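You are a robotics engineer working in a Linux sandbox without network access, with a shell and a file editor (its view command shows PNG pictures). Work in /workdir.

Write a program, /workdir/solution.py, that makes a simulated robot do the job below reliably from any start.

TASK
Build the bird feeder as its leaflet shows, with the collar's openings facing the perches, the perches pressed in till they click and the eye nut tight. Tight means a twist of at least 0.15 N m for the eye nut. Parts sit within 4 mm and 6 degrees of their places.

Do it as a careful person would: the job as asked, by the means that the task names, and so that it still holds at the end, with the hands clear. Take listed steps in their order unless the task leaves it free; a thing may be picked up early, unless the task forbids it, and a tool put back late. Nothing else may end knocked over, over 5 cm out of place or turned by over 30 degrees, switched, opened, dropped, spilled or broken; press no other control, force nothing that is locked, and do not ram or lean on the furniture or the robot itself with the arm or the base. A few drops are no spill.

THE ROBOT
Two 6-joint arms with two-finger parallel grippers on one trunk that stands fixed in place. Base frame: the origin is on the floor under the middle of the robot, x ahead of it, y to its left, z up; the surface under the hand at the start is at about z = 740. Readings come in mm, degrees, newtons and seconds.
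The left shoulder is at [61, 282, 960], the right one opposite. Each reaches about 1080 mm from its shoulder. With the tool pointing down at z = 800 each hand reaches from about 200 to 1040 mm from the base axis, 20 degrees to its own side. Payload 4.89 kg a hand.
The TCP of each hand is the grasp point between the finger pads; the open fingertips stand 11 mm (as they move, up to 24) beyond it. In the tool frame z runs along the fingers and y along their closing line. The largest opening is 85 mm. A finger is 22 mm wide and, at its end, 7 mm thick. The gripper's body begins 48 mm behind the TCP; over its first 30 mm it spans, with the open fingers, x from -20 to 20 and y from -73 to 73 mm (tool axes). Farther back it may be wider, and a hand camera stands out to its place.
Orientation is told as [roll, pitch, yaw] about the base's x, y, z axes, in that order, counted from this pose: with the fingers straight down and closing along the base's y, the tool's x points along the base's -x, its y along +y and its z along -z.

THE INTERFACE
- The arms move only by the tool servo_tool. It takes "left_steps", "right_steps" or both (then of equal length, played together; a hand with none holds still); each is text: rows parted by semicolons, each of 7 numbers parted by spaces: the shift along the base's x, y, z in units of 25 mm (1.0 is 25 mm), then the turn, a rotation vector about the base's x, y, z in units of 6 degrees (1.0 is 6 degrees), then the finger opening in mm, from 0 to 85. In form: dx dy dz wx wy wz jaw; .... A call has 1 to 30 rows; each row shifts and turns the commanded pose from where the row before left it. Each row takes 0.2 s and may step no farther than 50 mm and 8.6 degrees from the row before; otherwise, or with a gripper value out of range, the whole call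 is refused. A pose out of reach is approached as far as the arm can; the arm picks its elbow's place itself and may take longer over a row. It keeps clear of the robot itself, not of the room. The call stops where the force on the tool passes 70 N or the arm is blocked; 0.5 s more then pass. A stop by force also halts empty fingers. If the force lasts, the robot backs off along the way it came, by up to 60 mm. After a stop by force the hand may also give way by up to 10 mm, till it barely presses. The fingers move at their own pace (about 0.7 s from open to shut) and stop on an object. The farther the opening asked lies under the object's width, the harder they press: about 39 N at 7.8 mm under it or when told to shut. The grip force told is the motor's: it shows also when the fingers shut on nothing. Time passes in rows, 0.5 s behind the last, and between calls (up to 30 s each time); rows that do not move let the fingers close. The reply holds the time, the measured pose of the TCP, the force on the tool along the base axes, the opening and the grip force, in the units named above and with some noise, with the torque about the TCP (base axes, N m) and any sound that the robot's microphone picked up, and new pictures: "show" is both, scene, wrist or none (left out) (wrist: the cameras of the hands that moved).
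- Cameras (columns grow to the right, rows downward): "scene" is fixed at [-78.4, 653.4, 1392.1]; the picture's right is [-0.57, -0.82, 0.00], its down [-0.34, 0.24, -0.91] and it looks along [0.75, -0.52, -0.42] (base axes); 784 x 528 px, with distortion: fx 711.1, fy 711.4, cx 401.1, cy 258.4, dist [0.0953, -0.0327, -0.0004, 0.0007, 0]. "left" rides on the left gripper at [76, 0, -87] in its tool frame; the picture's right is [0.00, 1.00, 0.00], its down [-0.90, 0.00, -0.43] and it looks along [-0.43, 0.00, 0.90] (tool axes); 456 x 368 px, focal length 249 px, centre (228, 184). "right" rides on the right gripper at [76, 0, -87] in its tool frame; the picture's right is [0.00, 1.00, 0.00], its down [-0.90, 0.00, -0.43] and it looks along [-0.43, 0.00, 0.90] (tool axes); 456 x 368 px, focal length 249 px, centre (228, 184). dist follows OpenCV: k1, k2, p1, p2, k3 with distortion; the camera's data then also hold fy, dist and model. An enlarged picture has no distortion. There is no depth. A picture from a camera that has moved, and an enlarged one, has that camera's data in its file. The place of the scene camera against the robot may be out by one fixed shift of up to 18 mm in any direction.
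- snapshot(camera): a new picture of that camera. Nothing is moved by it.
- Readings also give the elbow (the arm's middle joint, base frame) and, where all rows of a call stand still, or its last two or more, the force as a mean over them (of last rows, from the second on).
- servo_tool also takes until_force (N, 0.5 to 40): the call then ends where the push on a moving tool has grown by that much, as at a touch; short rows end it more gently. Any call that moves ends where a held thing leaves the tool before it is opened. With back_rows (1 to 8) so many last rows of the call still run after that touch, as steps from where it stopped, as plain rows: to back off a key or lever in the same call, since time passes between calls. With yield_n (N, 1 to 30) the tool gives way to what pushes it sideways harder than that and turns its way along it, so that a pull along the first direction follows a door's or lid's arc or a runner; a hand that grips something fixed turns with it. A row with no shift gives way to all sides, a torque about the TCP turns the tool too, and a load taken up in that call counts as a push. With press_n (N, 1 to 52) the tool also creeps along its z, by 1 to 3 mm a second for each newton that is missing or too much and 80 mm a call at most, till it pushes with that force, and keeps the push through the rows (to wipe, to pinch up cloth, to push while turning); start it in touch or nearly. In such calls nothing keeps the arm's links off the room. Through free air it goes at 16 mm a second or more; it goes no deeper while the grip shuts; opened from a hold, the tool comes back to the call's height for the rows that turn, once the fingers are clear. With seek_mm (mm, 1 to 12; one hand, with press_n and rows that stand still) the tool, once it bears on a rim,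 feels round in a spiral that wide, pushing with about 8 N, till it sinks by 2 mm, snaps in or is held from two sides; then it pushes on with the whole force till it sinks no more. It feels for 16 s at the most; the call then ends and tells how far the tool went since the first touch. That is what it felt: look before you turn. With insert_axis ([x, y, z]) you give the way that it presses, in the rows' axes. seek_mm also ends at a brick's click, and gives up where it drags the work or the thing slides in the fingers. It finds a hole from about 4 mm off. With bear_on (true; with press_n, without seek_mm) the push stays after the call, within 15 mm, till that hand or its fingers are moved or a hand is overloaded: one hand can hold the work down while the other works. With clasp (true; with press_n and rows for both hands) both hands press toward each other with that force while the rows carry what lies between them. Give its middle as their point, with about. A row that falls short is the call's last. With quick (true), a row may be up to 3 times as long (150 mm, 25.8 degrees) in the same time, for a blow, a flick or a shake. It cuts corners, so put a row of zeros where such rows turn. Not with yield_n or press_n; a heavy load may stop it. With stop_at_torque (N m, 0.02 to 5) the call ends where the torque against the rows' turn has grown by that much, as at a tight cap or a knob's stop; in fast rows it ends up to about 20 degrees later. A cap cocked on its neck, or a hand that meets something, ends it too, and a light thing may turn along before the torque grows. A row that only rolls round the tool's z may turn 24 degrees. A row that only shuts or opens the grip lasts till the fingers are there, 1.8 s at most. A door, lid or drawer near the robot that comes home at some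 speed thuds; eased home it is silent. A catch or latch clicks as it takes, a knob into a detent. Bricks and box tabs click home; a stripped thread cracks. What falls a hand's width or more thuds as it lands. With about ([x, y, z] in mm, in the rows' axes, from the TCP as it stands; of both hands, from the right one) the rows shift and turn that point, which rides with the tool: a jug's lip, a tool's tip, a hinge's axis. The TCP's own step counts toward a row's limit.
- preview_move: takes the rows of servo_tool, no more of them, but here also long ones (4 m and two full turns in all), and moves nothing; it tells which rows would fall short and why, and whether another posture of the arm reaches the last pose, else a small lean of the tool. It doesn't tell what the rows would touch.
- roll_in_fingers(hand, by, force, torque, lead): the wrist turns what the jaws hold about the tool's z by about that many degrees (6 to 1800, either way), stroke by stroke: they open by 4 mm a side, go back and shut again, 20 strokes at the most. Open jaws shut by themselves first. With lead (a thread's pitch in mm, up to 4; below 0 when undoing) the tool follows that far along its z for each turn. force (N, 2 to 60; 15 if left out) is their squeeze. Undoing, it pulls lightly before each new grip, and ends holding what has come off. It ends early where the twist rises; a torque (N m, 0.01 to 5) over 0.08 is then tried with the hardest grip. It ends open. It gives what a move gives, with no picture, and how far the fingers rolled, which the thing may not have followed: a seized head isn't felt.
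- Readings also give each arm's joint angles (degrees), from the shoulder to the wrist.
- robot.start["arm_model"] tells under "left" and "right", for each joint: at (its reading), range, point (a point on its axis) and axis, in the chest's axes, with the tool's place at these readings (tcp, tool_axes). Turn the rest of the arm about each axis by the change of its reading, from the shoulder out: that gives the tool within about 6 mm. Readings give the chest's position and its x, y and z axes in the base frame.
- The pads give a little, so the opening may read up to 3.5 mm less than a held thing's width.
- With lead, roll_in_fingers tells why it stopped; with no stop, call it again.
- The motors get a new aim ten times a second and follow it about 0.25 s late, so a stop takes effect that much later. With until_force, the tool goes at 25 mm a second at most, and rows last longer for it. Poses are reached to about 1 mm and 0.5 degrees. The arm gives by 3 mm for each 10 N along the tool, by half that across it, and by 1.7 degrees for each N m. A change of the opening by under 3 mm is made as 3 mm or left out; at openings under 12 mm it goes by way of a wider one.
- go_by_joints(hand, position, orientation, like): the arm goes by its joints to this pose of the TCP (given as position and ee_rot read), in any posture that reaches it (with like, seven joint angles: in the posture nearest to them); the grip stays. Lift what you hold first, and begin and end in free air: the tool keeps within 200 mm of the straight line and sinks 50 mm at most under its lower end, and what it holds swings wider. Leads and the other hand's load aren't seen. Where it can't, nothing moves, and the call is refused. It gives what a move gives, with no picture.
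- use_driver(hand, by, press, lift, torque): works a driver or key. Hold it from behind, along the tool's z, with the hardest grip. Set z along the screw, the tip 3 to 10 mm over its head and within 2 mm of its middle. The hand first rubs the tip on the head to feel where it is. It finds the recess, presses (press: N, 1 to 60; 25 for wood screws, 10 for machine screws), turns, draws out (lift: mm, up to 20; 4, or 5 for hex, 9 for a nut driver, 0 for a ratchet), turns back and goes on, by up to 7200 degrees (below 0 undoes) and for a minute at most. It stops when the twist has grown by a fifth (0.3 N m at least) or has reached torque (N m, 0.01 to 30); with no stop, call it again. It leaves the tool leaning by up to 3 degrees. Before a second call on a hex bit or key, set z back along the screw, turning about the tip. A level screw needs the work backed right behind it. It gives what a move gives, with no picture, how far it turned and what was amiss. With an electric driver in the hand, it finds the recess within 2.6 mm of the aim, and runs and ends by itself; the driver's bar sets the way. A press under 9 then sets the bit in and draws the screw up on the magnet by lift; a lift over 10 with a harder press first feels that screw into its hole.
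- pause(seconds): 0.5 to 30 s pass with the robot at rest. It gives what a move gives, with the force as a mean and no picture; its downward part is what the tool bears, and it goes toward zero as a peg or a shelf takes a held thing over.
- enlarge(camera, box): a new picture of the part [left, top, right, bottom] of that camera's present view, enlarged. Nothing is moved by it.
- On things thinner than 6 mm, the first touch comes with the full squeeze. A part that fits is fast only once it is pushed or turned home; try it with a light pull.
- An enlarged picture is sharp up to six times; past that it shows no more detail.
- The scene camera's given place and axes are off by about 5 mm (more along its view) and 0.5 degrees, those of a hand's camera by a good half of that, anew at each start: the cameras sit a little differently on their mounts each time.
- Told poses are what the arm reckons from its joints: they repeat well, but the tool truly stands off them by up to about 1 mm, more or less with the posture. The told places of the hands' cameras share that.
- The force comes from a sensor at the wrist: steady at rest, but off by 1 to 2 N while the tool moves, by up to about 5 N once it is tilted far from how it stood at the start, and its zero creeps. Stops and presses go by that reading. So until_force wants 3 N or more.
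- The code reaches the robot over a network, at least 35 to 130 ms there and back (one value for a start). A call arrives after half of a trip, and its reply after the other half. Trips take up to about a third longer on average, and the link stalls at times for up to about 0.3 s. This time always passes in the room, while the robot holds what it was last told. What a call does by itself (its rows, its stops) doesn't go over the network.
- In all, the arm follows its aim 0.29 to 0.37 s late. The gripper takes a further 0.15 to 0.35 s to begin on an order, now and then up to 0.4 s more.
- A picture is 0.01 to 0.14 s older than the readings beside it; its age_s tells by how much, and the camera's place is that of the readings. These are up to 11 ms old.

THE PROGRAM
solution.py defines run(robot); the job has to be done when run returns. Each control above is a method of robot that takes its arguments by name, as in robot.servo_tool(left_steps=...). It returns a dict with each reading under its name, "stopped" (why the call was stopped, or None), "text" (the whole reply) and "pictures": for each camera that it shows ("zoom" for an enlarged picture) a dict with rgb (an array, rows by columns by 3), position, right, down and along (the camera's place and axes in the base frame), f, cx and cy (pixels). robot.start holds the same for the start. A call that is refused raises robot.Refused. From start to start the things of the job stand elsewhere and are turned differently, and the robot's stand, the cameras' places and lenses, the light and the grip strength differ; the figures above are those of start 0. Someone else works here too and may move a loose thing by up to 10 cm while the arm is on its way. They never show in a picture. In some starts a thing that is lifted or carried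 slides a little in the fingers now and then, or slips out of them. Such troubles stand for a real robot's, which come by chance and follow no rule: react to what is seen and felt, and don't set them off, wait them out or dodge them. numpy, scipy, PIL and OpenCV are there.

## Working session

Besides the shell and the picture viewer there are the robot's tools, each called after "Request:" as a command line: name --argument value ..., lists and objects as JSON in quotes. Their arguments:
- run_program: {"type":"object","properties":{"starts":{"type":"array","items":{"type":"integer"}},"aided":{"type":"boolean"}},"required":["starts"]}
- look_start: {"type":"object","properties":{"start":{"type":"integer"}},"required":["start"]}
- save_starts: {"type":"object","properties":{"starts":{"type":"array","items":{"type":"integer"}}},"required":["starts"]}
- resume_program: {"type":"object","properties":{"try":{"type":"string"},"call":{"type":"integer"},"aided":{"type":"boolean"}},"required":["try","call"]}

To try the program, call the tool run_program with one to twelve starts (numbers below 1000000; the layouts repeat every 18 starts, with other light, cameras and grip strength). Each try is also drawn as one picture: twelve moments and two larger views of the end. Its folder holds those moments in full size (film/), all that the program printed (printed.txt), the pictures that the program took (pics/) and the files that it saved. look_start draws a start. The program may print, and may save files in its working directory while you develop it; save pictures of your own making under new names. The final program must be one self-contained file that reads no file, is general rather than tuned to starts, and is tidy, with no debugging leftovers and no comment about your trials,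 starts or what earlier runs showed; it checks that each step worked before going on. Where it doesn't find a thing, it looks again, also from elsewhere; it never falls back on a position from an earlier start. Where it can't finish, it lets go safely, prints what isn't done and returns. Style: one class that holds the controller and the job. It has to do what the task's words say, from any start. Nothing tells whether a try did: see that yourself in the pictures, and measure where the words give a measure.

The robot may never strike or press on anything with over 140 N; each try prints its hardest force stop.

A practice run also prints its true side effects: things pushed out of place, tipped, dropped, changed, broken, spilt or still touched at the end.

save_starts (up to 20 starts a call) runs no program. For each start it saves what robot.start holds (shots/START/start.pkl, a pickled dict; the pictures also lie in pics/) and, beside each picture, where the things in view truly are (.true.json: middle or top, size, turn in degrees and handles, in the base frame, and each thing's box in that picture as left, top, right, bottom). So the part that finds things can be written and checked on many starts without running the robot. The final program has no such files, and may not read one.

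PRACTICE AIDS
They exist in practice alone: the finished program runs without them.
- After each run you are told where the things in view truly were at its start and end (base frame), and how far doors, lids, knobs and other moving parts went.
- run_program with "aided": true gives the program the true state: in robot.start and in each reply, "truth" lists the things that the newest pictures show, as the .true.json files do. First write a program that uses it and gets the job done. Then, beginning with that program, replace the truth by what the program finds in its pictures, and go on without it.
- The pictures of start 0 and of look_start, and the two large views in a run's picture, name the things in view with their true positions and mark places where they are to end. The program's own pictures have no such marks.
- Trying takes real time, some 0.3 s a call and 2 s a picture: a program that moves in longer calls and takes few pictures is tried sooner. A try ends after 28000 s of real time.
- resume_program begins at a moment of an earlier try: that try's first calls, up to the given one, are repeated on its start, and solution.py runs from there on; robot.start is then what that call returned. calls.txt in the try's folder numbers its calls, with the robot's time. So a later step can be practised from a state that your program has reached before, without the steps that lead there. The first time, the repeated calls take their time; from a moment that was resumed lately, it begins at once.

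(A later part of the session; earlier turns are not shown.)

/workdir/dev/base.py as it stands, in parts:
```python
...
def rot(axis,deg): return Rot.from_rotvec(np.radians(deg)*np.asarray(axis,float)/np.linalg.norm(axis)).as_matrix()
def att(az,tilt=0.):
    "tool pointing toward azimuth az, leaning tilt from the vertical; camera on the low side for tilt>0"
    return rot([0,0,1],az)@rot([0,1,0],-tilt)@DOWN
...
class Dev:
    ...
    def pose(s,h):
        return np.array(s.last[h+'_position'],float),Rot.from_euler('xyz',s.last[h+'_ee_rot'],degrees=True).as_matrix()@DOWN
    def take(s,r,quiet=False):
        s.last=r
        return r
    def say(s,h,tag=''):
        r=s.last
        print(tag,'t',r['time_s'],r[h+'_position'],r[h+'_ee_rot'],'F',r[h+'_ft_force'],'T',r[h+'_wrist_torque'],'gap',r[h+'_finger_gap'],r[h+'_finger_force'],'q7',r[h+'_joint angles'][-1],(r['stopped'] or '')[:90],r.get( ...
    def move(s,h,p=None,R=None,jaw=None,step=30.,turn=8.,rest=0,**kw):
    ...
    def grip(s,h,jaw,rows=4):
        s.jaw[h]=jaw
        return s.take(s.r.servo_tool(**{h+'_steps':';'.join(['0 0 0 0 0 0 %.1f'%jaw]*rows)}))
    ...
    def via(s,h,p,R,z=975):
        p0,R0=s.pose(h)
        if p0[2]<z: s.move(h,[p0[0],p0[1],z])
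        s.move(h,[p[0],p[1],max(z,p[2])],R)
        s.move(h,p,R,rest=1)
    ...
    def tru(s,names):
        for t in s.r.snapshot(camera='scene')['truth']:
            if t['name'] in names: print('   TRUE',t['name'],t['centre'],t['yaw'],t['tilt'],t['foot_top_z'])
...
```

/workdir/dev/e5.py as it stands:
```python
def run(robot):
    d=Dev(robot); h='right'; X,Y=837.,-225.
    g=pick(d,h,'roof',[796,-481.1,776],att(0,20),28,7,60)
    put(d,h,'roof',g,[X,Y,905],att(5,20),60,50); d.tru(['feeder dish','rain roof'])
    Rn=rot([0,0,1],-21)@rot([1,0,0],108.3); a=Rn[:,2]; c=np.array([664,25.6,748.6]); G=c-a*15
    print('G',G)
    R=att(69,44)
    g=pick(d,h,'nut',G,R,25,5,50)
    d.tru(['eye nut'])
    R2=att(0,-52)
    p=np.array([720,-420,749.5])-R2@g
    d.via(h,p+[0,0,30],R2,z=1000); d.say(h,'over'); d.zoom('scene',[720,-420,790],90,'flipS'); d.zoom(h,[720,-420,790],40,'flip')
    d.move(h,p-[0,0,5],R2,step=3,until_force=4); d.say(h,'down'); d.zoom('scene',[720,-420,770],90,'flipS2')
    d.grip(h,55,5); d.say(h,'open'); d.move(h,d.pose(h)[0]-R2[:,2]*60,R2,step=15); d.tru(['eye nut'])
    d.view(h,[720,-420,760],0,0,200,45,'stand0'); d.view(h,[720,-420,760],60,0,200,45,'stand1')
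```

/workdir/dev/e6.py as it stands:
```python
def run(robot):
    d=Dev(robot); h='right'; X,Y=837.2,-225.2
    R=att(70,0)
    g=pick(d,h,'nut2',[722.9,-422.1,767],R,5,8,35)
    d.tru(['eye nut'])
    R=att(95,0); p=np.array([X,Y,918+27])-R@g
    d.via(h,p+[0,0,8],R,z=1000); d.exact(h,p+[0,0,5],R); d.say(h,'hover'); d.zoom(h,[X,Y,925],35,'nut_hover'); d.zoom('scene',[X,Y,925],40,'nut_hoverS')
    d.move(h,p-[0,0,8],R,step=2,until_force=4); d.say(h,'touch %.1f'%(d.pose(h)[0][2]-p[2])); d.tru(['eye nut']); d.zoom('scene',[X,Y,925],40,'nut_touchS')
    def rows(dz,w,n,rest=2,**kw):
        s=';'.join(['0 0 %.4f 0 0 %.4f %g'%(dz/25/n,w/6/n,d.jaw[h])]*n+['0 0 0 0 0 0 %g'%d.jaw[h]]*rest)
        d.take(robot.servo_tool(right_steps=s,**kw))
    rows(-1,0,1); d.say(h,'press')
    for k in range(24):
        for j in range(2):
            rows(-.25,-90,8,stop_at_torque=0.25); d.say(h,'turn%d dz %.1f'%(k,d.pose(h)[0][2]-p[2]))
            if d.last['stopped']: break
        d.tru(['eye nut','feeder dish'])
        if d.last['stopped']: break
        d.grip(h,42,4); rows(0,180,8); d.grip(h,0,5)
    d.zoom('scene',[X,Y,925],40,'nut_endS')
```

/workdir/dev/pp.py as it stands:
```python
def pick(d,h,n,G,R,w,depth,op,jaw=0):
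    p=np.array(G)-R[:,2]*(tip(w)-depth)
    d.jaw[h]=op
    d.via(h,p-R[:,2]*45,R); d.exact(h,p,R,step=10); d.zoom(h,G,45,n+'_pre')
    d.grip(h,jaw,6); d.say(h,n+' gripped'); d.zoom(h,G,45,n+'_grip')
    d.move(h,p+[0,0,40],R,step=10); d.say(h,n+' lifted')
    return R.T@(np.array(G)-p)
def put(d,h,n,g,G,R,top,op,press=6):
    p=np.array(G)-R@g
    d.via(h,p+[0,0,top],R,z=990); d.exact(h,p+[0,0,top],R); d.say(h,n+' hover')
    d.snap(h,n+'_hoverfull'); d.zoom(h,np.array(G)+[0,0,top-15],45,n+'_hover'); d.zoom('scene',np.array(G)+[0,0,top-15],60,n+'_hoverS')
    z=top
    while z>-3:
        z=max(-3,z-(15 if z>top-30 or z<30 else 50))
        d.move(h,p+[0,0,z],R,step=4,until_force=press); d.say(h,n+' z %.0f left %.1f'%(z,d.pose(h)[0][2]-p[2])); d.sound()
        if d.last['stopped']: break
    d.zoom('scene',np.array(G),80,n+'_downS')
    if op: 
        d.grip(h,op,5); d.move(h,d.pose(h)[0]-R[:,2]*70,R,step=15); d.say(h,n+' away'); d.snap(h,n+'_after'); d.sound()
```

Request:
resume_program --try "009_start1" --call 208 --aided true

```text
start 1: the program ran to its end; ended at 644 s after 165 calls; force stops 0; side effects: none; picture: runs/010_start1/film.png
truly, at the start (base frame, mm): feeder dish middle [836.0, -224.0, 829.0], turned -104.0 degrees; seed cone middle [688.0, -207.0, 754.0], turned 86.0 degrees; port collar middle [730.0, -67.0, 760.0], turned 135.0 degrees; seed tube middle [978.0, -291.0, 790.0], turned -159.0 degrees; tube top middle [752.0, 92.0, 747.0], turned -49.0 degrees; rain roof middle [796.0, -480.0, 758.0], turned 153.0 degrees; perch middle [872.0, -28.0, 764.0], turned 14.0 degrees; perch middle [940.0, -10.0, 764.0], turned 14.0 degrees; eye nut middle [664.0, 27.0, 749.0], turned -18.0 degrees; perch block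 middle [906.0, -19.0, 748.0], turned -76.0 degrees
truly, at the end (base frame, mm): feeder dish middle [837.0, -224.0, 829.0], turned -104.0 degrees; seed cone middle [837.0, -223.0, 760.0], turned 84.0 degrees; port collar middle [837.0, -224.0, 766.0], turned 76.0 degrees; seed tube middle [836.0, -224.0, 824.0], turned -135.0 degrees; rain roof middle [837.0, -225.0, 889.0], turned 163.0 degrees; perch middle [852.0, -168.0, 769.0], turned -104.0 degrees; perch middle [940.0, -10.0, 764.0], turned 14.0 degrees; eye nut middle [665.0, 27.0, 748.0], turned -19.0 degrees; perch block middle [906.0, -19.0, 748.0], turned -76.0 degrees; leaflet middle [1167.0, -245.0, 873.0], turned -89.0 degrees
 0.8, -0.9] T [-0.11, 0.0, 0.0] gap 0.0 23.8 q7 89.4  
   TRUE feeder dish [837.0, -224.0, 829.0] -104.0 0 [740.0, 918.0]
   TRUE eye nut [665.0, 27.0, 748.0] -19.0 111 [728.0, 769.0]
turn18 dz -9.4 t 565.7 [837.1, -225.2, 951.5] [-0.2, -0.2, 5.2] F [0.3, 0.8, 0.2] T [-0.1, 0.04, 0.0] gap 0.0 24.5 q7 -0.7  
turn18 dz -9.4 t 568.7 [837.0, -225.3, 951.5] [0.1, -0.1, -84.8] F [-0.4, 0.8, -0.2] T [-0.11, -0.06, 0.01] gap 0.0 23.4 q7 89.2  
   TRUE feeder dish [837.0, -224.0, 829.0] -104.0 0 [740.0, 918.0]
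   TRUE eye nut [665.0, 27.0, 748.0] -19.0 111 [728.0, 769.0]
turn19 dz -9.2 t 579.4 [837.3, -225.5, 951.7] [-0.2, -0.1, 5.3] F [-0.3, 0.6, -0.2] T [-0.09, -0.04, 0.01] gap 0.0 25.0 q7 -0.8  
turn19 dz -9.8 t 582.2 [837.3, -225.8, 951.1] [0.0, -0.1, -84.9] F [0.4, 0.4, -0.3] T [-0.06, 0.05, 0.02] gap 0.0 24.8 q7 89.3  
   TRUE feeder dish [837.0, -224.0, 829.0] -104.0 0 [740.0, 918.0]
   TRUE eye nut [665.0, 27.0, 748.0] -19.0 111 [728.0, 769.0]
turn20 dz -9.7 t 592.6 [836.9, -225.5, 951.2] [0.0, -0.1, 5.0] F [0.3, 1.6, -0.8] T [-0.22, 0.03, 0.01] gap 0.0 24.1 q7 -0.6  
turn20 dz -9.7 t 595.4 [836.9, -225.7, 951.2] [0.0, -0.2, -84.7] F [-0.1, 0.4, 0.2] T [-0.03, -0.01, 0.02] gap 0.0 24.5 q7 89.2  
   TRUE feeder dish [837.0, -224.0, 829.0] -104.0 0 [740.0, 918.0]
   TRUE eye nut [665.0, 27.0, 748.0] -19.0 111 [728.0, 769.0]
turn21 dz -9.5 t 606.1 [837.2, -225.8, 951.4] [-0.3, -0.2, 5.4] F [-0.6, 0.4, -0.7] T [-0.05, -0.09, 0.02] gap 0.0 25.0 q7 -0.9  
turn21 dz -9.8 t 608.9 [837.2, -225.9, 951.1] [0.0, -0.2, -84.8] F [-0.1, 0.8, -1.1] T [-0.1, -0.01, 0.0] gap 0.0 24.8 q7 89.3  
   TRUE feeder dish [837.0, -224.0, 829.0] -104.0 0 [740.0, 918.0]
   TRUE eye nut [665.0, 27.0, 748.0] -19.0 111 [728.0, 769.0]
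turn22 dz -9.6 t 619.8 [836.9, -225.6, 951.3] [-0.2, 0.0, 5.4] F [0.0, 0.3, -0.4] T [-0.04, 0.0, 0.0] gap 0.0 24.6 q7 -0.9  
turn22 dz -9.5 t 622.6 [836.7, -225.6, 951.4] [-0.3, -0.1, -84.7] F [-0.2, 0.9, -0.9] T [-0.11, -0.03, 0.0] gap 0.0 25.1 q7 89.1  
   TRUE feeder dish [837.0, -224.0, 829.0] -104.0 0 [740.0, 918.0]
   TRUE eye nut [665.0, 27.0, 748.0] -19.0 111 [728.0, 769.0]
turn23 dz -9.2 t 633.1 [837.0, -225.4, 951.7] [0.0, 0.0, 5.3] F [-0.6, 0.9, 0.7] T [-0.11, -0.09, 0.0] gap 0.0 24.3 q7 -0.8  
turn23 dz -9.1 t 635.9 [837.0, -225.4, 951.8] [0.0, -0.1, -84.7] F [-0.2, 0.2, 0.0] T [-0.03, -0.03, 0.0] gap 0.0 24.1 q7 89.2  
   TRUE feeder dish [837.0, -224.0, 829.0] -104.0 0 [740.0, 918.0]
   TRUE eye nut [665.0, 27.0, 748.0] -19.0 111 [728.0, 769.0]
```

```bash
cd /workdir; head -8 runs/010_start1/printed.txt | cut -c1-200; sed -n '175,212p' runs/010_start1/calls.txt | tr '\n' ';'; echo; sed -n '175,212p' runs/009_start1/calls.txt | tr '\n' ';'; ls runs/010_start1/film; ls runs/010_start1/pics | head
```

```text
nut2 gripped t 309.2 [723.2, -422.2, 783.1] [-0.1, 0.3, 69.6] F [0.3, 0.2, -0.2] T [-0.02, 0.06, 0.01] gap 0.0 25.1 q7 -81.3  
nut2 lifted t 311.0 [722.8, -421.7, 823.4] [-0.2, 0.3, 69.6] F [0.4, -0.2, 0.2] T [0.04, 0.07, -0.01] gap 0.0 25.0 q7 -81.3  
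   TRUE eye nut [665.0, 27.0, 748.0] -19.0 111 [728.0, 769.0]
hover t 318.3 [837.4, -225.1, 966.7] [0.1, 0.0, 95.1] F [0.1, 0.2, 0.1] T [-0.02, 0.02, 0.01] gap 0.0 24.9 q7 -90.6  
touch -8.4 t 321.0 [837.4, -225.0, 952.5] [0.1, 0.0, 95.1] F [-0.8, -0.7, -0.3] T [0.11, -0.11, 0.01] gap 0.0 25.3 q7 -90.6  
   TRUE eye nut [665.0, 27.0, 748.0] -19.0 111 [728.0, 769.0]
press t 322.8 [837.2, -225.0, 951.5] [0.1, 0.0, 95.1] F [-0.5, -0.1, -0.1] T [0.03, -0.08, 0.01] gap 0.0 24.8 q7 -90.6  
turn0 dz -9.3 t 325.6 [837.3, -225.1, 951.6] [0.0, -0.1, 5.0] F [-0.2, -0.2, -0.6] T [0.03, -0.03, 0.02] gap 0.0 25.3 q7 -0.5  
175 251.5 s servo_tool;176 253.1 s servo_tool;177 255.9 s servo_tool;178 256.0 s enlarge;179 258.2 s servo_tool;180 260.1 s servo_tool;181 260.2 s snapshot;182 260.3 s snapshot;183 263.2 s servo_tool;184 265.4 s servo_tool;185 267.4 s servo_tool;186 267.5 s enlarge;187 269.9 s servo_tool;188 270.1 s enlarge;189 271.6 s servo_tool;190 271.8 s snapshot;191 274.0 s servo_tool;192 278.0 s servo_tool;193 280.6 s servo_tool;194 280.8 s enlarge;195 280.9 s enlarge;196 283.6 s servo_tool;197 283.8 s enlarge;198 286.4 s servo_tool;199 287.8 s servo_tool;200 288.0 s snapshot;201 289.2 s servo_tool;202 291.5 s servo_tool;203 293.4 s servo_tool;204 293.5 s enlarge;205 295.1 s servo_tool;206 297.6 s servo_tool;207 299.4 s servo_tool;208 299.5 s enlarge;209 301.2 s servo_tool;210 302.4 s servo_tool;211 304.4 s servo_tool;212 306.4 s servo_tool;
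175 251.5 s servo_tool;176 253.1 s servo_tool;177 255.7 s servo_tool;178 255.8 s enlarge;179 258.0 s servo_tool;180 259.9 s servo_tool;181 260.0 s snapshot;182 260.2 s snapshot;183 263.0 s servo_tool;184 265.2 s servo_tool;185 267.2 s servo_tool;186 267.4 s enlarge;187 270.0 s servo_tool;188 270.1 s enlarge;189 271.8 s servo_tool;190 271.9 s snapshot;191 274.1 s servo_tool;192 278.2 s servo_tool;193 280.8 s servo_tool;194 280.9 s enlarge;195 281.1 s enlarge;196 284.1 s servo_tool;197 284.3 s enlarge;198 286.7 s servo_tool;199 288.1 s servo_tool;200 288.3 s snapshot;201 289.5 s servo_tool;202 291.8 s servo_tool;203 293.6 s servo_tool;204 293.8 s enlarge;205 295.4 s servo_tool;206 297.9 s servo_tool;207 299.7 s servo_tool;208 299.8 s enlarge;00_227s.png
01_267s.png
02_311s.png
03_329s.png
04_368s.png
05_409s.png
06_449s.png
07_489s.png
08_529s.png
09_569s.png
10_609s.png
11_644s.png
247_zoom.json
247_zoom.png
252_zoom.json
252_zoom.png
254_zoom.json
254_zoom.png
256_scene.json
256_scene.png
261_zoom.json
261_zoom.png
```

```bash
cd /workdir; python3 - <<'E'
e=open('dev/e6.py').read()
e=e.replace("""    R=att(70,0)
    g=pick(d,h,'nut2',[722.9,-422.1,767],R,5,8,35)
""","""    Rn=rot([0,0,1],-21)@rot([1,0,0],108.3); a=Rn[:,2]; c=np.array([664,25.6,748.6]); G=c-a*15
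    R=att(69,44)
    g=pick(d,h,'nut',G,R,25,5,50)
    R2=att(0,-52)
    p=np.array([720,-420,749.5])-R2@g
    d.via(h,p+[0,0,30],R2,z=1000); d.say(h,'over')
    if d.last['right_finger_gap']<20: return
    d.move(h,p-[0,0,5],R2,step=3,until_force=4); d.say(h,'down')
    d.grip(h,55,5); d.move(h,d.pose(h)[0]-R2[:,2]*60,R2,step=15)
    t=[t for t in robot.snapshot(camera='scene')['truth'] if t['name']=='eye nut'][0]; print(t)
    R=att(t['yaw']+180,0)
    g=pick(d,h,'nut2',[t['centre'][0]+.8,t['centre'][1]-1.1,767],R,5,8,35)
""").replace("    d.move(h,p-[0,0,8]","    if d.last['right_finger_gap']<2: return\n    d.move(h,p-[0,0,8]").replace("d.tru(['eye nut','feeder dish'])","d.tru(['eye nut','feeder dish'] if k%4==0 or d.last['stopped'] else [])")
open('dev/e6.py','w').write(e)
E
cat dev/base.py dev/pp.py dev/e6.py > solution.py
```

```text
(no output)
```

Request:
resume_program --try "009_start1" --call 182 --aided true

```text
start 1: the program ran to its end; ended at 652 s after 179 calls; force stops 0; side effects: sf nut is still touched; picture: runs/011_start1/film.png
truly, at the start (base frame, mm): feeder dish middle [836.0, -224.0, 829.0], turned -104.0 degrees; seed cone middle [688.0, -207.0, 754.0], turned 86.0 degrees; port collar middle [730.0, -67.0, 760.0], turned 135.0 degrees; seed tube middle [978.0, -291.0, 790.0], turned -159.0 degrees; tube top middle [752.0, 92.0, 747.0], turned -49.0 degrees; rain roof middle [796.0, -480.0, 758.0], turned 153.0 degrees; perch middle [872.0, -28.0, 764.0], turned 14.0 degrees; perch middle [940.0, -10.0, 764.0], turned 14.0 degrees; eye nut middle [664.0, 27.0, 749.0], turned -18.0 degrees; perch block middle [906.0, -19.0, 748.0], turned -76.0 degrees
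truly, at the end (base frame, mm): feeder dish middle [837.0, -226.0, 829.0], turned -87.0 degrees; seed cone middle [836.0, -225.0, 760.0], turned 108.0 degrees; port collar middle [837.0, -227.0, 766.0], turned 93.0 degrees; seed tube middle [836.0, -227.0, 824.0], turned -119.0 degrees; rain roof middle [837.0, -227.0, 889.0], turned 178.0 degrees; perch middle [834.0, -168.0, 769.0], turned -12.0 degrees; perch middle [940.0, -10.0, 764.0], turned 14.0 degrees; eye nut middle [837.0, -226.0, 929.0], turned -85.0 degrees; perch block middle [906.0, -19.0, 748.0], turned -76.0 degrees; leaflet middle [1167.0, -245.0, 873.0], turned -89.0 degrees
, 5.1] F [-0.4, 0.6, 0.0] T [-0.06, -0.03, 0.11] gap 4.8 28.8 q7 -0.6  
turn15 dz -6.0 t 531.3 [837.2, -224.8, 954.9] [-0.2, -0.1, -84.9] F [-0.5, 0.2, 0.0] T [-0.16, -0.16, 0.02] gap 4.8 28.7 q7 89.4  
turn16 dz -5.7 t 542.6 [837.1, -225.0, 955.2] [0.0, 0.0, 5.1] F [0.2, 0.6, -0.4] T [-0.08, 0.0, 0.14] gap 5.3 28.6 q7 -0.6  
turn16 dz -5.6 t 545.5 [837.4, -225.0, 955.3] [0.0, -0.3, -84.7] F [-0.1, -0.5, 0.0] T [0.02, -0.05, 0.11] gap 4.8 28.8 q7 89.2  
   TRUE feeder dish [837.0, -224.0, 829.0] 91.0 0 [740.0, 918.0]
   TRUE eye nut [837.0, -223.0, 929.0] 96.0 0 [908.0, 950.0]
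turn17 dz -5.6 t 556.0 [837.3, -225.0, 955.3] [-0.1, 0.0, 5.1] F [0.7, -0.2, -0.6] T [0.06, 0.11, 0.11] gap 4.8 28.2 q7 -0.6  
turn17 dz -5.8 t 558.8 [837.2, -225.1, 955.1] [0.2, -0.1, -84.7] F [0.1, 0.1, 0.2] T [-0.14, 0.03, 0.1] gap 5.3 28.7 q7 89.2  
turn18 dz -5.9 t 570.2 [837.1, -224.9, 955.0] [0.0, 0.1, 5.0] F [-0.4, 0.0, -2.4] T [0.05, -0.08, 0.02] gap 4.8 29.1 q7 -0.5  
turn18 dz -5.8 t 573.0 [837.6, -225.1, 955.1] [-0.1, 0.0, -84.9] F [0.0, 0.4, -3.1] T [-0.05, 0.0, 0.01] gap 4.8 29.1 q7 89.4  
turn19 dz -5.5 t 585.5 [836.7, -225.2, 955.4] [-0.3, 0.0, 5.2] F [1.7, -0.9, 1.0] T [-0.08, 0.14, 0.05] gap 4.8 28.1 q7 -0.6  
turn19 dz -5.8 t 588.3 [836.8, -225.0, 955.1] [0.2, 0.0, -84.7] F [0.0, -0.1, -0.3] T [-0.06, 0.01, 0.13] gap 5.3 28.8 q7 89.2  
turn20 dz -5.3 t 598.8 [837.3, -224.7, 955.6] [0.1, 0.1, 5.0] F [-0.4, 0.9, -0.5] T [-0.1, -0.03, 0.1] gap 5.3 28.6 q7 -0.6  
turn20 dz -5.8 t 601.5 [837.1, -225.4, 955.1] [0.0, -0.2, -84.6] F [-0.5, 0.2, -0.1] T [-0.12, -0.1, 0.12] gap 4.8 28.9 q7 89.1  
   TRUE feeder dish [837.0, -224.0, 829.0] 92.0 0 [740.0, 918.0]
   TRUE eye nut [837.0, -223.0, 929.0] 96.0 0 [908.0, 950.0]
turn21 dz -5.9 t 612.0 [837.6, -225.0, 955.0] [-0.2, 0.0, 5.2] F [-0.6, -0.6, 0.0] T [0.02, -0.05, 0.09] gap 4.8 28.3 q7 -0.7  
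turn21 dz -6.1 t 615.8 [837.2, -224.9, 954.8] [0.0, -0.1, -84.9] F [0.6, 0.6, -2.3] T [-0.04, 0.07, 0.0] gap 4.8 28.0 q7 89.5  
turn22 dz -5.5 t 627.8 [837.0, -224.9, 955.4] [0.2, 0.0, 5.0] F [-1.3, 1.4, 0.5] T [-0.08, -0.16, 0.1] gap 5.3 28.3 q7 -0.7  
turn22 dz -5.7 t 630.6 [837.3, -224.9, 955.2] [0.1, -0.1, -84.8] F [-0.4, 0.5, 0.3] T [-0.1, -0.08, 0.1] gap 5.3 29.0 q7 89.2  
turn23 dz -5.4 t 641.2 [837.1, -225.4, 955.5] [-0.2, 0.0, 5.2] F [-0.1, 0.1, -0.6] T [-0.03, -0.03, 0.09] gap 5.3 28.7 q7 -0.7  
turn23 dz -5.6 t 644.0 [837.0, -225.3, 955.3] [-0.1, -0.1, -84.7] F [0.1, 0.1, -0.5] T [-0.11, 0.07, 0.11] gap 5.3 28.6 q7 89.1
```

```bash
cd /workdir; head -50 runs/011_start1/printed.txt | cut -c1-150 | sed -e 's/ t [0-9.]* / /'
```

```text
nut gripped [665.0, 27.0, 766.8] [0.0, -43.7, 69.2] F [-0.3, 0.2, -0.1] T [-0.02, -0.03, -0.11] gap 24.4 30.6 q7 -44.5  
nut lifted [664.8, 26.9, 806.6] [0.0, -43.6, 69.1] F [-1.6, 1.2, -1.5] T [-0.03, -0.16, -0.29] gap 24.4 30.9 q7 -44.5  
over [735.0, -419.6, 790.9] [-0.4, 51.8, -0.4] F [1.8, -0.1, -1.0] T [0.08, 0.22, 0.08] gap 24.4 30.5 q7 -5.3  
down [734.6, -419.4, 763.0] [-0.3, 51.8, -0.3] F [2.8, -0.1, 0.8] T [0.08, 0.26, 0.09] gap 24.4 30.9 q7 -5.3 stopped in row 12 (right hand): t
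{'name': 'eye nut', 'centre': [726.0, -420.0, 761.0], 'size': [30.0, 25.0, 42.0], 'yaw': -130.0, 'tilt': 0, 'foot_top_z': [740.0, 782.0]}
nut2 gripped [727.2, -421.5, 782.8] [0.0, -0.1, 50.0] F [-0.1, 0.4, -0.2] T [-0.05, -0.01, 0.02] gap 4.8 29.1 q7 -61.8  
nut2 lifted [726.7, -421.4, 822.8] [0.1, -0.1, 50.0] F [-0.1, -0.6, -0.9] T [0.1, -0.01, -0.02] gap 4.8 28.6 q7 -61.7  
   TRUE eye nut [727.0, -421.0, 801.0] -130.0 0 [780.0, 822.0]
hover [837.4, -225.5, 965.6] [0.2, 0.0, 94.7] F [-0.2, -0.6, -0.1] T [0.1, -0.02, 0.01] gap 4.8 29.2 q7 -90.3  
touch -4.3 [836.5, -224.9, 956.6] [0.2, 0.0, 94.7] F [-1.4, -0.5, -0.4] T [0.02, -0.04, 0.01] gap 4.8 28.8 q7 -90.3 stopped in row 7 (right ha
   TRUE eye nut [837.0, -225.0, 935.0] -85.0 0 [914.0, 956.0]
press [836.5, -224.9, 956.5] [0.1, -0.1, 94.8] F [-0.3, -0.6, 2.1] T [0.06, 0.02, 0.01] gap 4.8 28.7 q7 -90.3  
turn0 dz -4.6 [836.4, -224.9, 956.3] [0.1, 0.0, 5.1] F [-2.5, 0.9, 3.5] T [0.02, -0.04, 0.02] gap 4.8 29.1 q7 -0.7  
turn0 dz -5.1 [837.2, -224.9, 955.8] [0.1, -0.1, -85.1] F [0.4, 0.6, -0.1] T [-0.06, 0.01, 0.02] gap 4.8 28.6 q7 89.6  
   TRUE feeder dish [837.0, -224.0, 829.0] -105.0 0 [740.0, 918.0]
   TRUE eye nut [837.0, -224.0, 934.0] 95.0 0 [913.0, 956.0]
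turn1 dz -5.6 [837.4, -225.1, 955.3] [-0.1, 0.0, 4.9] F [0.4, -0.9, -0.1] T [0.11, 0.03, 0.02] gap 4.8 28.6 q7 -0.4  
turn1 dz -5.7 [837.1, -225.3, 955.2] [-0.1, 0.0, -85.0] F [-1.1, -0.2, -1.3] T [0.02, -0.11, 0.02] gap 4.8 28.5 q7 89.5  
turn2 dz -5.6 [837.0, -225.0, 955.3] [0.0, 0.0, 4.8] F [-0.5, -0.3, -0.4] T [0.05, -0.05, 0.01] gap 4.8 28.6 q7 -0.4  
turn2 dz -5.8 [837.0, -225.0, 955.1] [0.0, -0.1, -84.8] F [0.6, 0.0, -0.4] T [0.02, 0.13, 0.01] gap 4.8 29.1 q7 89.3  
turn3 dz -5.7 [837.1, -225.0, 955.2] [0.0, 0.0, 5.0] F [-0.5, -0.5, 0.3] T [0.06, -0.04, 0.01] gap 4.8 28.8 q7 -0.6  
turn3 dz -5.8 [837.1, -224.8, 955.1] [0.0, -0.1, -85.1] F [0.0, -0.5, -0.3] T [-0.02, -0.07, 0.0] gap 4.8 28.5 q7 89.6  
turn4 dz -5.4 [836.8, -224.9, 955.5] [0.0, -0.2, 5.2] F [-0.1, 0.5, 0.1] T [-0.04, 0.0, 0.02] gap 4.8 29.0 q7 -0.7  
turn4 dz -5.7 [836.9, -224.8, 955.2] [0.0, -0.2, -85.0] F [-0.6, 0.3, -0.1] T [-0.02, -0.09, 0.03] gap 4.8 28.7 q7 89.6  
   TRUE feeder dish [837.0, -224.0, 829.0] -159.0 0 [740.0, 918.0]
   TRUE eye nut [837.0, -224.0, 933.0] 95.0 0 [912.0, 954.0]
turn5 dz -5.9 [836.8, -224.8, 955.0] [0.0, 0.0, 5.1] F [0.3, -0.2, -0.4] T [0.04, 0.03, 0.03] gap 4.8 28.9 q7 -0.6  
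turn5 dz -6.1 [836.9, -224.8, 954.8] [-0.1, 0.0, -84.8] F [0.1, 0.3, -2.9] T [-0.02, 0.02, 0.01] gap 4.8 29.2 q7 89.3  
turn6 dz -5.5 [836.7, -224.9, 955.4] [0.0, -0.1, 5.2] F [0.1, 0.0, 0.0] T [0.01, -0.01, 0.02] gap 4.8 28.9 q7 -0.7  
turn6 dz -5.7 [836.8, -224.8, 955.2] [0.0, -0.1, -84.8] F [0.0, 0.3, -0.1] T [-0.01, -0.03, 0.0] gap 4.8 29.4 q7 89.4  
turn7 dz -6.1 [836.8, -224.9, 954.8] [-0.1, 0.1, 5.2] F [-0.2, 0.7, -1.7] T [-0.07, -0.02, 0.01] gap 4.8 28.6 q7 -0.7  
turn7 dz -5.9 [837.3, -224.6, 955.0] [-0.1, 0.1, -85.1] F [-0.5, 0.0, -1.7] T [0.01, -0.07, -0.01] gap 4.8 28.3 q7 89.5  
turn8 dz -5.3 [837.4, -224.8, 955.6] [0.0, 0.1, 5.1] F [-0.1, 0.3, -0.2] T [-0.02, -0.02, 0.01] gap 4.8 28.8 q7 -0.6  
turn8 dz -5.6 [837.4, -224.7, 955.3] [0.0, 0.1, -84.9] F [0.0, -0.7, -0.2] T [0.12, -0.04, 0.02] gap 4.8 28.2 q7 89.3  
   TRUE feeder dish [837.0, -224.0, 829.0] 128.0 0 [740.0, 918.0]
   TRUE eye nut [837.0, -224.0, 931.0] 95.0 0 [910.0, 952.0]
turn9 dz -5.5 [837.5, -224.9, 955.4] [0.1, 0.0, 5.0] F [-0.7, 1.1, -0.1] T [-0.15, -0.11, 0.01] gap 4.8 28.6 q7 -0.5  
turn9 dz -5.7 [837.4, -224.9, 955.2] [0.1, 0.0, -84.9] F [-0.5, 0.0, 0.0] T [0.03, -0.07, 0.01] gap 4.8 29.0 q7 89.4  
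turn10 dz -5.7 [837.3, -225.0, 955.2] [0.0, -0.1, 5.0] F [-1.0, 1.2, -0.2] T [-0.15, -0.14, 0.0] gap 4.8 28.6 q7 -0.5  
turn10 dz -5.9 [837.3, -224.9, 955.0] [0.0, -0.2, -85.2] F [0.1, 0.4, 0.2] T [-0.04, 0.07, 0.0] gap 4.8 28.6 q7 89.7  
turn11 dz -5.2 [837.4, -225.2, 955.7] [0.0, -0.2, 4.9] F [0.1, -0.6, -0.3] T [-0.01, 0.02, 0.01] gap 4.8 29.1 q7 -0.4  
turn11 dz -5.4 [837.0, -225.2, 955.5] [-0.1, -0.2, -84.9] F [0.2, -0.2, -0.7] T [0.01, 0.05, 0.01] gap 4.8 29.0 q7 89.4  
turn12 dz -5.7 [837.2, -225.2, 955.2] [0.0, 0.1, 5.1] F [-0.1, -0.1, 0.2] T [-0.02, -0.03, 0.0] gap 4.8 28.7 q7 -0.7  
turn12 dz -5.9 [837.3, -225.5, 955.0] [-0.1, 0.0, -85.0] F [-0.6, 0.0, 0.4] T [0.01, -0.06, 0.05] gap 4.8 28.6 q7 89.4  
   TRUE feeder dish [837.0, -225.0, 829.0] 78.0 0 [740.0, 918.0]
   TRUE eye nut [837.0, -224.0, 929.0] 95.0 0 [908.0, 950.0]
turn13 dz -5.1 [837.1, -225.1, 955.8] [-0.1, -0.1, 5.2] F [-0.2, 0.2, -0.3] T [-0.03, -0.03, 0.13] gap 5.3 28.7 q7 -0.7  
turn13 dz -5.3 [836.9, -225.0, 955.6] [0.0, -0.1, -85.0] F [-0.4, 0.0, -0.2] T [0.0, -0.1, 0.05] gap 4.8 29.0 q7 89.4  
turn14 dz -5.4 [837.0, -225.0, 955.5] [0.0, -0.1, 5.4] F [-0.3, 0.4, -0.4] T [0.01, -0.07, 0.09] gap 4.8 28.5 q7 -0.9  
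turn14 dz -5.7 [837.2, -225.0, 955.2] [0.0, -0.2, -84.7] F [-0.5, -0.7, 0.0] T [-0.05, -0.08, 0.1] gap 4.8 28.8 q7 89.2  
```

```bash
cd /workdir; grep -n "turn10\|turn11" runs/011_start1/printed.txt | cut -c1-60; awk '$2>452 && $2<482' runs/011_start1/calls.txt | tr '\n' ';'; cat > dev/e7.py <<'E'
def run(robot):
    d=Dev(robot); h='right'; d.jaw[h]=0
    def rows(dz,w,n,rest=2,**kw):
        s=';'.join(['0 0 %.4f 0 0 %.4f %g'%(dz/25/n,w/6/n,d.jaw[h])]*n+['0 0 0 0 0 0 %g'%d.jaw[h]]*rest)
        d.take(robot.servo_tool(right_steps=s,**kw))
    d.say(h,'start'); d.tru(['eye nut','feeder dish'])
    def back():
        d.grip(h,42,4); d.say(h,'open'); p,R=d.pose(h); d.move(h,[837.2,-225.1,p[2]],rot([0,0,1],180)@R if 0 else None); rows(0,180,8); d.grip(h,0,5); d.say(h,'regrip')
    if d.last['right_joint angles'][-1]>0: back()
    for k in range(8):
        rows(0,0,1,rest=3,press_n=8); d.say(h,'pressed')
        rows(0,-180,24,rest=0,press_n=8,stop_at_torque=0.15); d.say(h,'turn%d'%k)
        d.tru(['eye nut','feeder dish'])
        if d.last['stopped']: break
        back()
    for k in range(16):
        rows(0,-5,4,rest=2,press_n=16); d.say(h,'more')
        if k%4==3: d.tru(['eye nut','feeder dish'])
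    d.grip(h,42,4); d.move(h,d.pose(h)[0]+[0,0,50])
E
cat dev/base.py dev/pp.py dev/e7.py > solution.py
```

```text
39:turn10 dz -5.7 t 456.0 [837.3, -225.0, 955.2] [0.0, -0.1,
40:turn10 dz -5.9 t 459.7 [837.3, -224.9, 955.0] [0.0, -0.2,
41:turn11 dz -5.2 t 471.3 [837.4, -225.2, 955.7] [0.0, -0.2,
42:turn11 dz -5.4 t 474.1 [837.0, -225.2, 955.5] [-0.1, -0.2
276 453.2 s servo_tool;277 456.0 s servo_tool;278 459.7 s servo_tool;279 459.9 s snapshot;280 463.0 s servo_tool;281 465.9 s servo_tool;282 468.5 s servo_tool;283 471.3 s servo_tool;284 474.1 s servo_tool;285 474.2 s snapshot;286 476.5 s servo_tool;287 479.3 s servo_tool;288 481.7 s servo_tool;
```

Request:
resume_program --try "011_start1" --call 278 --aided true

```text
start 1: the program ran to its end; ended at 638 s after 83 calls; force stops 0; side effects: none; picture: runs/012_start1/film.png
truly, at the start (base frame, mm): feeder dish middle [836.0, -224.0, 829.0], turned -104.0 degrees; seed cone middle [688.0, -207.0, 754.0], turned 86.0 degrees; port collar middle [730.0, -67.0, 760.0], turned 135.0 degrees; seed tube middle [978.0, -291.0, 790.0], turned -159.0 degrees; tube top middle [752.0, 92.0, 747.0], turned -49.0 degrees; rain roof middle [796.0, -480.0, 758.0], turned 153.0 degrees; perch middle [872.0, -28.0, 764.0], turned 14.0 degrees; perch middle [940.0, -10.0, 764.0], turned 14.0 degrees; eye nut middle [664.0, 27.0, 749.0], turned -18.0 degrees; perch block middle [906.0, -19.0, 748.0], turned -76.0 degrees
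truly, at the end (base frame, mm): feeder dish middle [838.0, -223.0, 829.0], turned -105.0 degrees; seed cone middle [837.0, -222.0, 760.0], turned 84.0 degrees; port collar middle [838.0, -222.0, 766.0], turned 68.0 degrees; seed tube middle [837.0, -222.0, 824.0], turned -146.0 degrees; rain roof middle [838.0, -223.0, 889.0], turned -97.0 degrees; perch middle [853.0, -167.0, 769.0], turned -105.0 degrees; perch middle [940.0, -10.0, 764.0], turned 14.0 degrees; eye nut middle [706.0, -415.0, 749.0], turned -95.0 degrees; perch block middle [906.0, -19.0, 748.0], turned -76.0 degrees; leaflet middle [1167.0, -245.0, 873.0], turned -89.0 degrees
0.7 q7 -90.4  
more t 603.3 [837.2, -224.3, 919.1] [-0.3, -0.2, 90.1] F [-0.2, -1.4, 16.0] T [-0.05, 0.22, 0.04] gap 26.8 31.2 q7 -85.6  
more t 605.3 [836.9, -224.5, 919.1] [-0.4, -0.1, 85.0] F [-1.0, -2.0, 15.7] T [0.01, 0.11, 0.03] gap 26.8 30.9 q7 -80.6  
more t 607.3 [836.9, -224.6, 919.1] [-0.4, -0.1, 80.1] F [-1.4, -2.5, 16.9] T [-0.13, 0.28, 0.04] gap 26.8 31.0 q7 -75.6  
more t 609.3 [836.9, -224.6, 919.1] [-0.3, -0.2, 75.1] F [-0.2, -0.9, 15.7] T [-0.11, 0.17, 0.04] gap 26.8 30.8 q7 -70.7  
   TRUE feeder dish [837.0, -223.0, 829.0] -105.0 0 [740.0, 918.0]
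   TRUE eye nut [706.0, -415.0, 749.0] -95.0 109 [728.0, 770.0]
more t 611.5 [836.8, -224.8, 919.1] [-0.2, -0.2, 70.1] F [-2.9, -1.7, 15.9] T [-0.06, 0.33, 0.03] gap 26.8 30.6 q7 -65.7  
more t 613.6 [836.9, -224.6, 919.0] [-0.1, -0.3, 65.0] F [-2.6, -2.2, 15.9] T [-0.2, 0.03, 0.02] gap 26.8 31.0 q7 -60.6  
more t 615.6 [836.5, -224.7, 919.1] [-0.3, -0.3, 60.0] F [-1.4, -1.6, 17.5] T [0.04, 0.14, 0.04] gap 26.8 30.6 q7 -55.6  
more t 617.6 [836.7, -224.7, 919.0] [-0.2, -0.4, 55.1] F [-2.8, -0.4, 15.0] T [-0.05, 0.12, 0.04] gap 26.8 30.9 q7 -50.7  
   TRUE feeder dish [837.0, -223.0, 829.0] -105.0 0 [740.0, 918.0]
   TRUE eye nut [706.0, -415.0, 749.0] -95.0 109 [728.0, 770.0]
more t 619.8 [836.7, -224.5, 919.1] [-0.2, -0.2, 50.3] F [-1.4, -0.2, 15.9] T [-0.07, 0.03, 0.02] gap 26.8 31.2 q7 -45.8  
more t 621.8 [836.6, -224.6, 919.0] [-0.2, -0.4, 45.3] F [-1.7, -1.1, 15.7] T [-0.07, 0.1, 0.04] gap 26.8 31.3 q7 -40.8  
more t 623.8 [836.8, -224.6, 919.0] [-0.1, -0.4, 40.2] F [-0.9, -0.4, 15.5] T [-0.18, 0.04, 0.05] gap 26.8 30.9 q7 -35.8  
more t 626.0 [836.9, -224.3, 918.8] [-0.2, -0.2, 35.0] F [-2.4, -1.6, 17.0] T [0.21, 0.16, 0.03] gap 26.8 30.9 q7 -30.5  
   TRUE feeder dish [837.0, -223.0, 829.0] -105.0 0 [740.0, 918.0]
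   TRUE eye nut [706.0, -415.0, 749.0] -95.0 109 [728.0, 770.0]
more t 628.1 [836.9, -224.4, 918.8] [-0.2, -0.4, 30.3] F [-1.1, -1.7, 15.8] T [0.04, 0.14, 0.05] gap 26.8 30.3 q7 -25.8  
more t 630.2 [837.2, -224.3, 918.8] [0.0, -0.4, 24.9] F [-2.0, -1.5, 16.9] T [-0.05, -0.06, 0.04] gap 26.8 30.4 q7 -20.4  
more t 632.2 [837.2, -224.1, 918.8] [-0.1, -0.5, 20.0] F [-1.0, -0.7, 16.0] T [-0.11, 0.11, 0.03] gap 26.8 31.1 q7 -15.5  
more t 634.2 [837.1, -224.1, 918.8] [-0.1, -0.6, 15.1] F [-0.6, 0.6, 17.2] T [-0.05, 0.04, 0.05] gap 26.8 30.5 q7 -10.6  
   TRUE feeder dish [838.0, -223.0, 829.0] -105.0 0 [740.0, 918.0]
   TRUE eye nut [706.0, -415.0, 749.0] -95.0 109 [728.0, 770.0]
```

```bash
cd /workdir; cat $(ls -d runs/* | tail -1)/printed.txt | cut -c1-170
```

```text
start t 450.9 [835.5, -225.4, 968.3] [0.1, -0.1, -85.0] F [0.3, -0.5, -0.4] T [0.08, 0.04, 0.0] gap 0.0 20.4 q7 89.5  
   TRUE feeder dish [837.0, -224.0, 829.0] -104.0 0 [740.0, 918.0]
   TRUE eye nut [706.0, -415.0, 749.0] -95.0 109 [728.0, 770.0]
open t 453.4 [835.5, -225.4, 968.3] [0.1, -0.1, -85.0] F [0.1, -0.4, -0.2] T [0.07, 0.02, -0.01] gap 41.6 0.0 q7 89.4  
regrip t 459.6 [837.7, -224.8, 968.3] [0.0, -0.1, 94.8] F [-1.0, 0.0, 0.9] T [0.0, -0.15, 0.01] gap 0.0 22.3 q7 -90.4  
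pressed t 461.3 [837.7, -224.8, 955.7] [0.0, -0.1, 94.8] F [0.1, 0.1, -0.6] T [-0.03, 0.01, 0.01] gap 0.0 22.5 q7 -90.4  
turn0 t 466.9 [837.2, -224.7, 941.4] [0.0, -0.3, -85.4] F [-2.7, -1.1, 8.1] T [-0.03, 0.09, 0.01] gap 0.0 21.0 q7 89.9  
   TRUE feeder dish [837.0, -224.0, 829.0] -104.0 0 [740.0, 918.0]
   TRUE eye nut [706.0, -415.0, 749.0] -95.0 109 [728.0, 770.0]
open t 469.7 [837.1, -224.8, 941.5] [0.1, -0.3, -85.6] F [-0.2, 0.5, 0.4] T [-0.05, -0.03, -0.01] gap 42.0 0.2 q7 90.1  
regrip t 476.2 [837.5, -225.0, 937.3] [0.1, -0.1, 95.2] F [0.3, -0.3, 1.2] T [0.05, 0.01, 0.0] gap 5.5 29.6 q7 -90.7  
pressed t 477.8 [837.5, -225.0, 937.3] [0.1, 0.0, 95.2] F [-0.8, -0.6, 8.1] T [0.04, 0.09, -0.01] gap 5.5 29.5 q7 -90.7  
turn1 t 485.9 [837.6, -225.4, 934.0] [0.3, -0.1, -84.7] F [-2.2, -0.6, 7.8] T [0.04, 0.06, 0.04] gap 5.5 30.1 q7 89.2  
   TRUE feeder dish [837.0, -224.0, 829.0] -104.0 0 [740.0, 918.0]
   TRUE eye nut [706.0, -415.0, 749.0] -95.0 109 [728.0, 770.0]
open t 488.4 [837.6, -225.4, 934.1] [0.2, -0.1, -84.8] F [0.2, 0.2, 0.6] T [-0.02, 0.04, 0.02] gap 42.0 0.1 q7 89.2  
regrip t 494.9 [837.0, -224.9, 931.9] [0.0, -0.1, 94.9] F [-0.7, 0.1, 3.5] T [-0.03, 0.02, -0.01] gap 5.5 29.9 q7 -90.4  
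pressed t 496.5 [837.0, -224.9, 931.9] [0.0, -0.1, 94.9] F [-1.5, 0.2, 9.1] T [-0.08, 0.04, -0.01] gap 5.5 29.5 q7 -90.4  
turn2 t 505.3 [837.1, -225.0, 931.9] [-0.1, -0.3, -84.8] F [-3.8, -1.4, 8.5] T [-0.09, 0.01, 0.05] gap 5.5 29.4 q7 89.3  
   TRUE feeder dish [837.0, -224.0, 829.0] -104.0 0 [740.0, 918.0]
   TRUE eye nut [706.0, -415.0, 749.0] -95.0 109 [728.0, 770.0]
open t 508.1 [837.1, -225.1, 932.0] [0.0, -0.3, -84.8] F [-0.7, 0.2, 0.1] T [-0.02, -0.11, 0.02] gap 42.0 0.1 q7 89.3  
regrip t 514.2 [837.5, -224.4, 927.3] [0.1, -0.3, 94.8] F [0.5, 0.5, 0.4] T [-0.06, 0.09, 0.01] gap 26.8 30.4 q7 -90.4  
pressed t 515.9 [837.6, -224.4, 927.3] [0.1, -0.3, 94.8] F [0.1, 0.3, 8.8] T [-0.09, 0.27, 0.01] gap 26.8 30.5 q7 -90.4  
turn3 t 521.6 [837.9, -224.5, 927.0] [0.0, -0.2, -84.8] F [-0.1, -0.6, 7.1] T [-0.03, 0.0, 0.06] gap 26.8 30.7 q7 89.4  
   TRUE feeder dish [837.0, -224.0, 829.0] -104.0 0 [740.0, 918.0]
   TRUE eye nut [706.0, -415.0, 749.0] -95.0 109 [728.0, 770.0]
open t 524.1 [837.7, -224.5, 927.0] [0.0, -0.2, -85.0] F [0.3, 0.2, -0.7] T [-0.02, 0.03, 0.01] gap 42.0 0.1 q7 89.5  
regrip t 530.2 [836.8, -225.4, 922.6] [-0.1, -0.1, 94.9] F [0.0, -0.3, 0.8] T [0.05, 0.01, 0.02] gap 26.8 31.2 q7 -90.5  
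pressed t 531.9 [836.9, -225.4, 922.6] [-0.1, -0.1, 94.9] F [-0.5, 0.0, 7.9] T [-0.03, 0.13, 0.02] gap 26.8 30.7 q7 -90.5  
turn4 t 537.5 [837.0, -224.9, 922.5] [0.2, -0.1, -84.8] F [-0.7, 2.1, 6.7] T [-0.07, -0.02, 0.05] gap 26.8 29.9 q7 89.3  
   TRUE feeder dish [837.0, -224.0, 829.0] -104.0 0 [740.0, 918.0]
   TRUE eye nut [706.0, -415.0, 749.0] -95.0 109 [728.0, 770.0]
open t 540.3 [837.1, -224.9, 922.5] [0.1, -0.1, -84.9] F [-0.5, 0.4, -0.5] T [-0.06, -0.06, 0.01] gap 42.0 0.1 q7 89.4  
regrip t 546.6 [836.9, -225.1, 918.9] [0.1, -0.1, 95.2] F [-0.6, 0.2, 3.1] T [-0.03, -0.08, 0.0] gap 26.8 30.6 q7 -90.8  
pressed t 548.2 [837.1, -225.1, 918.8] [0.1, -0.1, 95.2] F [-1.5, -0.4, 8.8] T [0.0, 0.02, 0.01] gap 26.8 30.6 q7 -90.8  
turn5 t 554.6 [837.1, -225.6, 918.8] [-0.1, -0.3, -84.8] F [-1.4, 0.2, 10.0] T [0.0, 0.1, 0.07] gap 26.8 30.8 q7 89.3  
   TRUE feeder dish [837.0, -224.0, 829.0] -104.0 0 [740.0, 918.0]
   TRUE eye nut [706.0, -415.0, 749.0] -95.0 109 [728.0, 770.0]
open t 557.2 [837.1, -225.6, 918.9] [-0.1, -0.3, -85.0] F [-0.1, 0.4, 0.0] T [-0.04, -0.02, 0.0] gap 42.0 0.1 q7 89.5  
regrip t 563.5 [837.2, -224.7, 919.1] [-0.1, -0.3, 95.1] F [-2.1, -0.1, 7.9] T [-0.02, -0.03, 0.0] gap 26.8 30.6 q7 -90.7  
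pressed t 565.1 [837.2, -224.7, 919.1] [-0.1, -0.3, 95.1] F [-2.2, -0.5, 7.6] T [0.04, -0.08, 0.0] gap 26.8 30.8 q7 -90.7  
turn6 t 573.5 [837.6, -225.8, 918.9] [0.0, -0.3, -84.8] F [1.1, -0.4, 6.9] T [-0.16, -0.01, 0.05] gap 26.8 30.4 q7 89.3  
   TRUE feeder dish [837.0, -224.0, 829.0] -104.0 0 [740.0, 918.0]
   TRUE eye nut [706.0, -415.0, 749.0] -95.0 109 [728.0, 770.0]
open t 576.3 [837.6, -225.8, 919.0] [0.0, -0.3, -84.9] F [0.1, 0.5, -0.3] T [-0.07, 0.02, 0.01] gap 42.0 0.1 q7 89.4  
regrip t 582.8 [836.8, -224.0, 919.1] [-0.2, -0.3, 94.8] F [-0.6, 0.2, 7.0] T [0.0, 0.06, 0.0] gap 26.8 30.4 q7 -90.4  
pressed t 584.4 [836.9, -223.9, 919.1] [-0.1, -0.3, 94.8] F [-1.2, 0.0, 8.5] T [-0.03, 0.09, 0.0] gap 26.8 30.9 q7 -90.4  
turn7 t 592.4 [837.2, -224.9, 919.0] [0.1, -0.4, -84.7] F [0.8, -0.4, 9.2] T [-0.15, 0.13, 0.07] gap 26.8 31.0 q7 89.3  
   TRUE feeder dish [837.0, -224.0, 829.0] -105.0 0 [740.0, 918.0]
   TRUE eye nut [706.0, -415.0, 749.0] -95.0 109 [728.0, 770.0]
open t 595.2 [837.2, -225.1, 919.0] [-0.1, -0.4, -84.9] F [0.1, 0.7, 0.0] T [-0.1, 0.0, 0.02] gap 42.5 0.1 q7 89.4  
regrip t 601.3 [837.0, -224.1, 919.1] [-0.1, -0.3, 94.8] F [-1.2, 0.7, 7.9] T [-0.12, 0.17, 0.01] gap 26.8 30.7 q7 -90.4  
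more t 603.3 [837.2, -224.3, 919.1] [-0.3, -0.2, 90.1] F [-0.2, -1.4, 16.0] T [-0.05, 0.22, 0.04] gap 26.8 31.2 q7 -85.6  
more t 605.3 [836.9, -224.5, 919.1] [-0.4, -0.1, 85.0] F [-1.0, -2.0, 15.7] T [0.01, 0.11, 0.03] gap 26.8 30.9 q7 -80.6  
more t 607.3 [836.9, -224.6, 919.1] [-0.4, -0.1, 80.1] F [-1.4, -2.5, 16.9] T [-0.13, 0.28, 0.04] gap 26.8 31.0 q7 -75.6  
more t 609.3 [836.9, -224.6, 919.1] [-0.3, -0.2, 75.1] F [-0.2, -0.9, 15.7] T [-0.11, 0.17, 0.04] gap 26.8 30.8 q7 -70.7  
   TRUE feeder dish [837.0, -223.0, 829.0] -105.0 0 [740.0, 918.0]
   TRUE eye nut [706.0, -415.0, 749.0] -95.0 109 [728.0, 770.0]
more t 611.5 [836.8, -224.8, 919.1] [-0.2, -0.2, 70.1] F [-2.9, -1.7, 15.9] T [-0.06, 0.33, 0.03] gap 26.8 30.6 q7 -65.7  
more t 613.6 [836.9, -224.6, 919.0] [-0.1, -0.3, 65.0] F [-2.6, -2.2, 15.9] T [-0.2, 0.03, 0.02] gap 26.8 31.0 q7 -60.6  
more t 615.6 [836.5, -224.7, 919.1] [-0.3, -0.3, 60.0] F [-1.4, -1.6, 17.5] T [0.04, 0.14, 0.04] gap 26.8 30.6 q7 -55.6  
more t 617.6 [836.7, -224.7, 919.0] [-0.2, -0.4, 55.1] F [-2.8, -0.4, 15.0] T [-0.05, 0.12, 0.04] gap 26.8 30.9 q7 -50.7  
   TRUE feeder dish [837.0, -223.0, 829.0] -105.0 0 [740.0, 918.0]
   TRUE eye nut [706.0, -415.0, 749.0] -95.0 109 [728.0, 770.0]
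more t 619.8 [836.7, -224.5, 919.1] [-0.2, -0.2, 50.3] F [-1.4, -0.2, 15.9] T [-0.07, 0.03, 0.02] gap 26.8 31.2 q7 -45.8  
more t 621.8 [836.6, -224.6, 919.0] [-0.2, -0.4, 45.3] F [-1.7, -1.1, 15.7] T [-0.07, 0.1, 0.04] gap 26.8 31.3 q7 -40.8  
more t 623.8 [836.8, -224.6, 919.0] [-0.1, -0.4, 40.2] F [-0.9, -0.4, 15.5] T [-0.18, 0.04, 0.05] gap 26.8 30.9 q7 -35.8  
more t 626.0 [836.9, -224.3, 918.8] [-0.2, -0.2, 35.0] F [-2.4, -1.6, 17.0] T [0.21, 0.16, 0.03] gap 26.8 30.9 q7 -30.5  
   TRUE feeder dish [837.0, -223.0, 829.0] -105.0 0 [740.0, 918.0]
   TRUE eye nut [706.0, -415.0, 749.0] -95.0 109 [728.0, 770.0]
more t 628.1 [836.9, -224.4, 918.8] [-0.2, -0.4, 30.3] F [-1.1, -1.7, 15.8] T [0.04, 0.14, 0.05] gap 26.8 30.3 q7 -25.8  
more t 630.2 [837.2, -224.3, 918.8] [0.0, -0.4, 24.9] F [-2.0, -1.5, 16.9] T [-0.05, -0.06, 0.04] gap 26.8 30.4 q7 -20.4  
more t 632.2 [837.2, -224.1, 918.8] [-0.1, -0.5, 20.0] F [-1.0, -0.7, 16.0] T [-0.11, 0.11, 0.03] gap 26.8 31.1 q7 -15.5  
more t 634.2 [837.1, -224.1, 918.8] [-0.1, -0.6, 15.1] F [-0.6, 0.6, 17.2] T [-0.05, 0.04, 0.05] gap 26.8 30.5 q7 -10.6  
   TRUE feeder dish [838.0, -223.0, 829.0] -105.0 0 [740.0, 918.0]
   TRUE eye nut [706.0, -415.0, 749.0] -95.0 109 [728.0, 770.0]
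```

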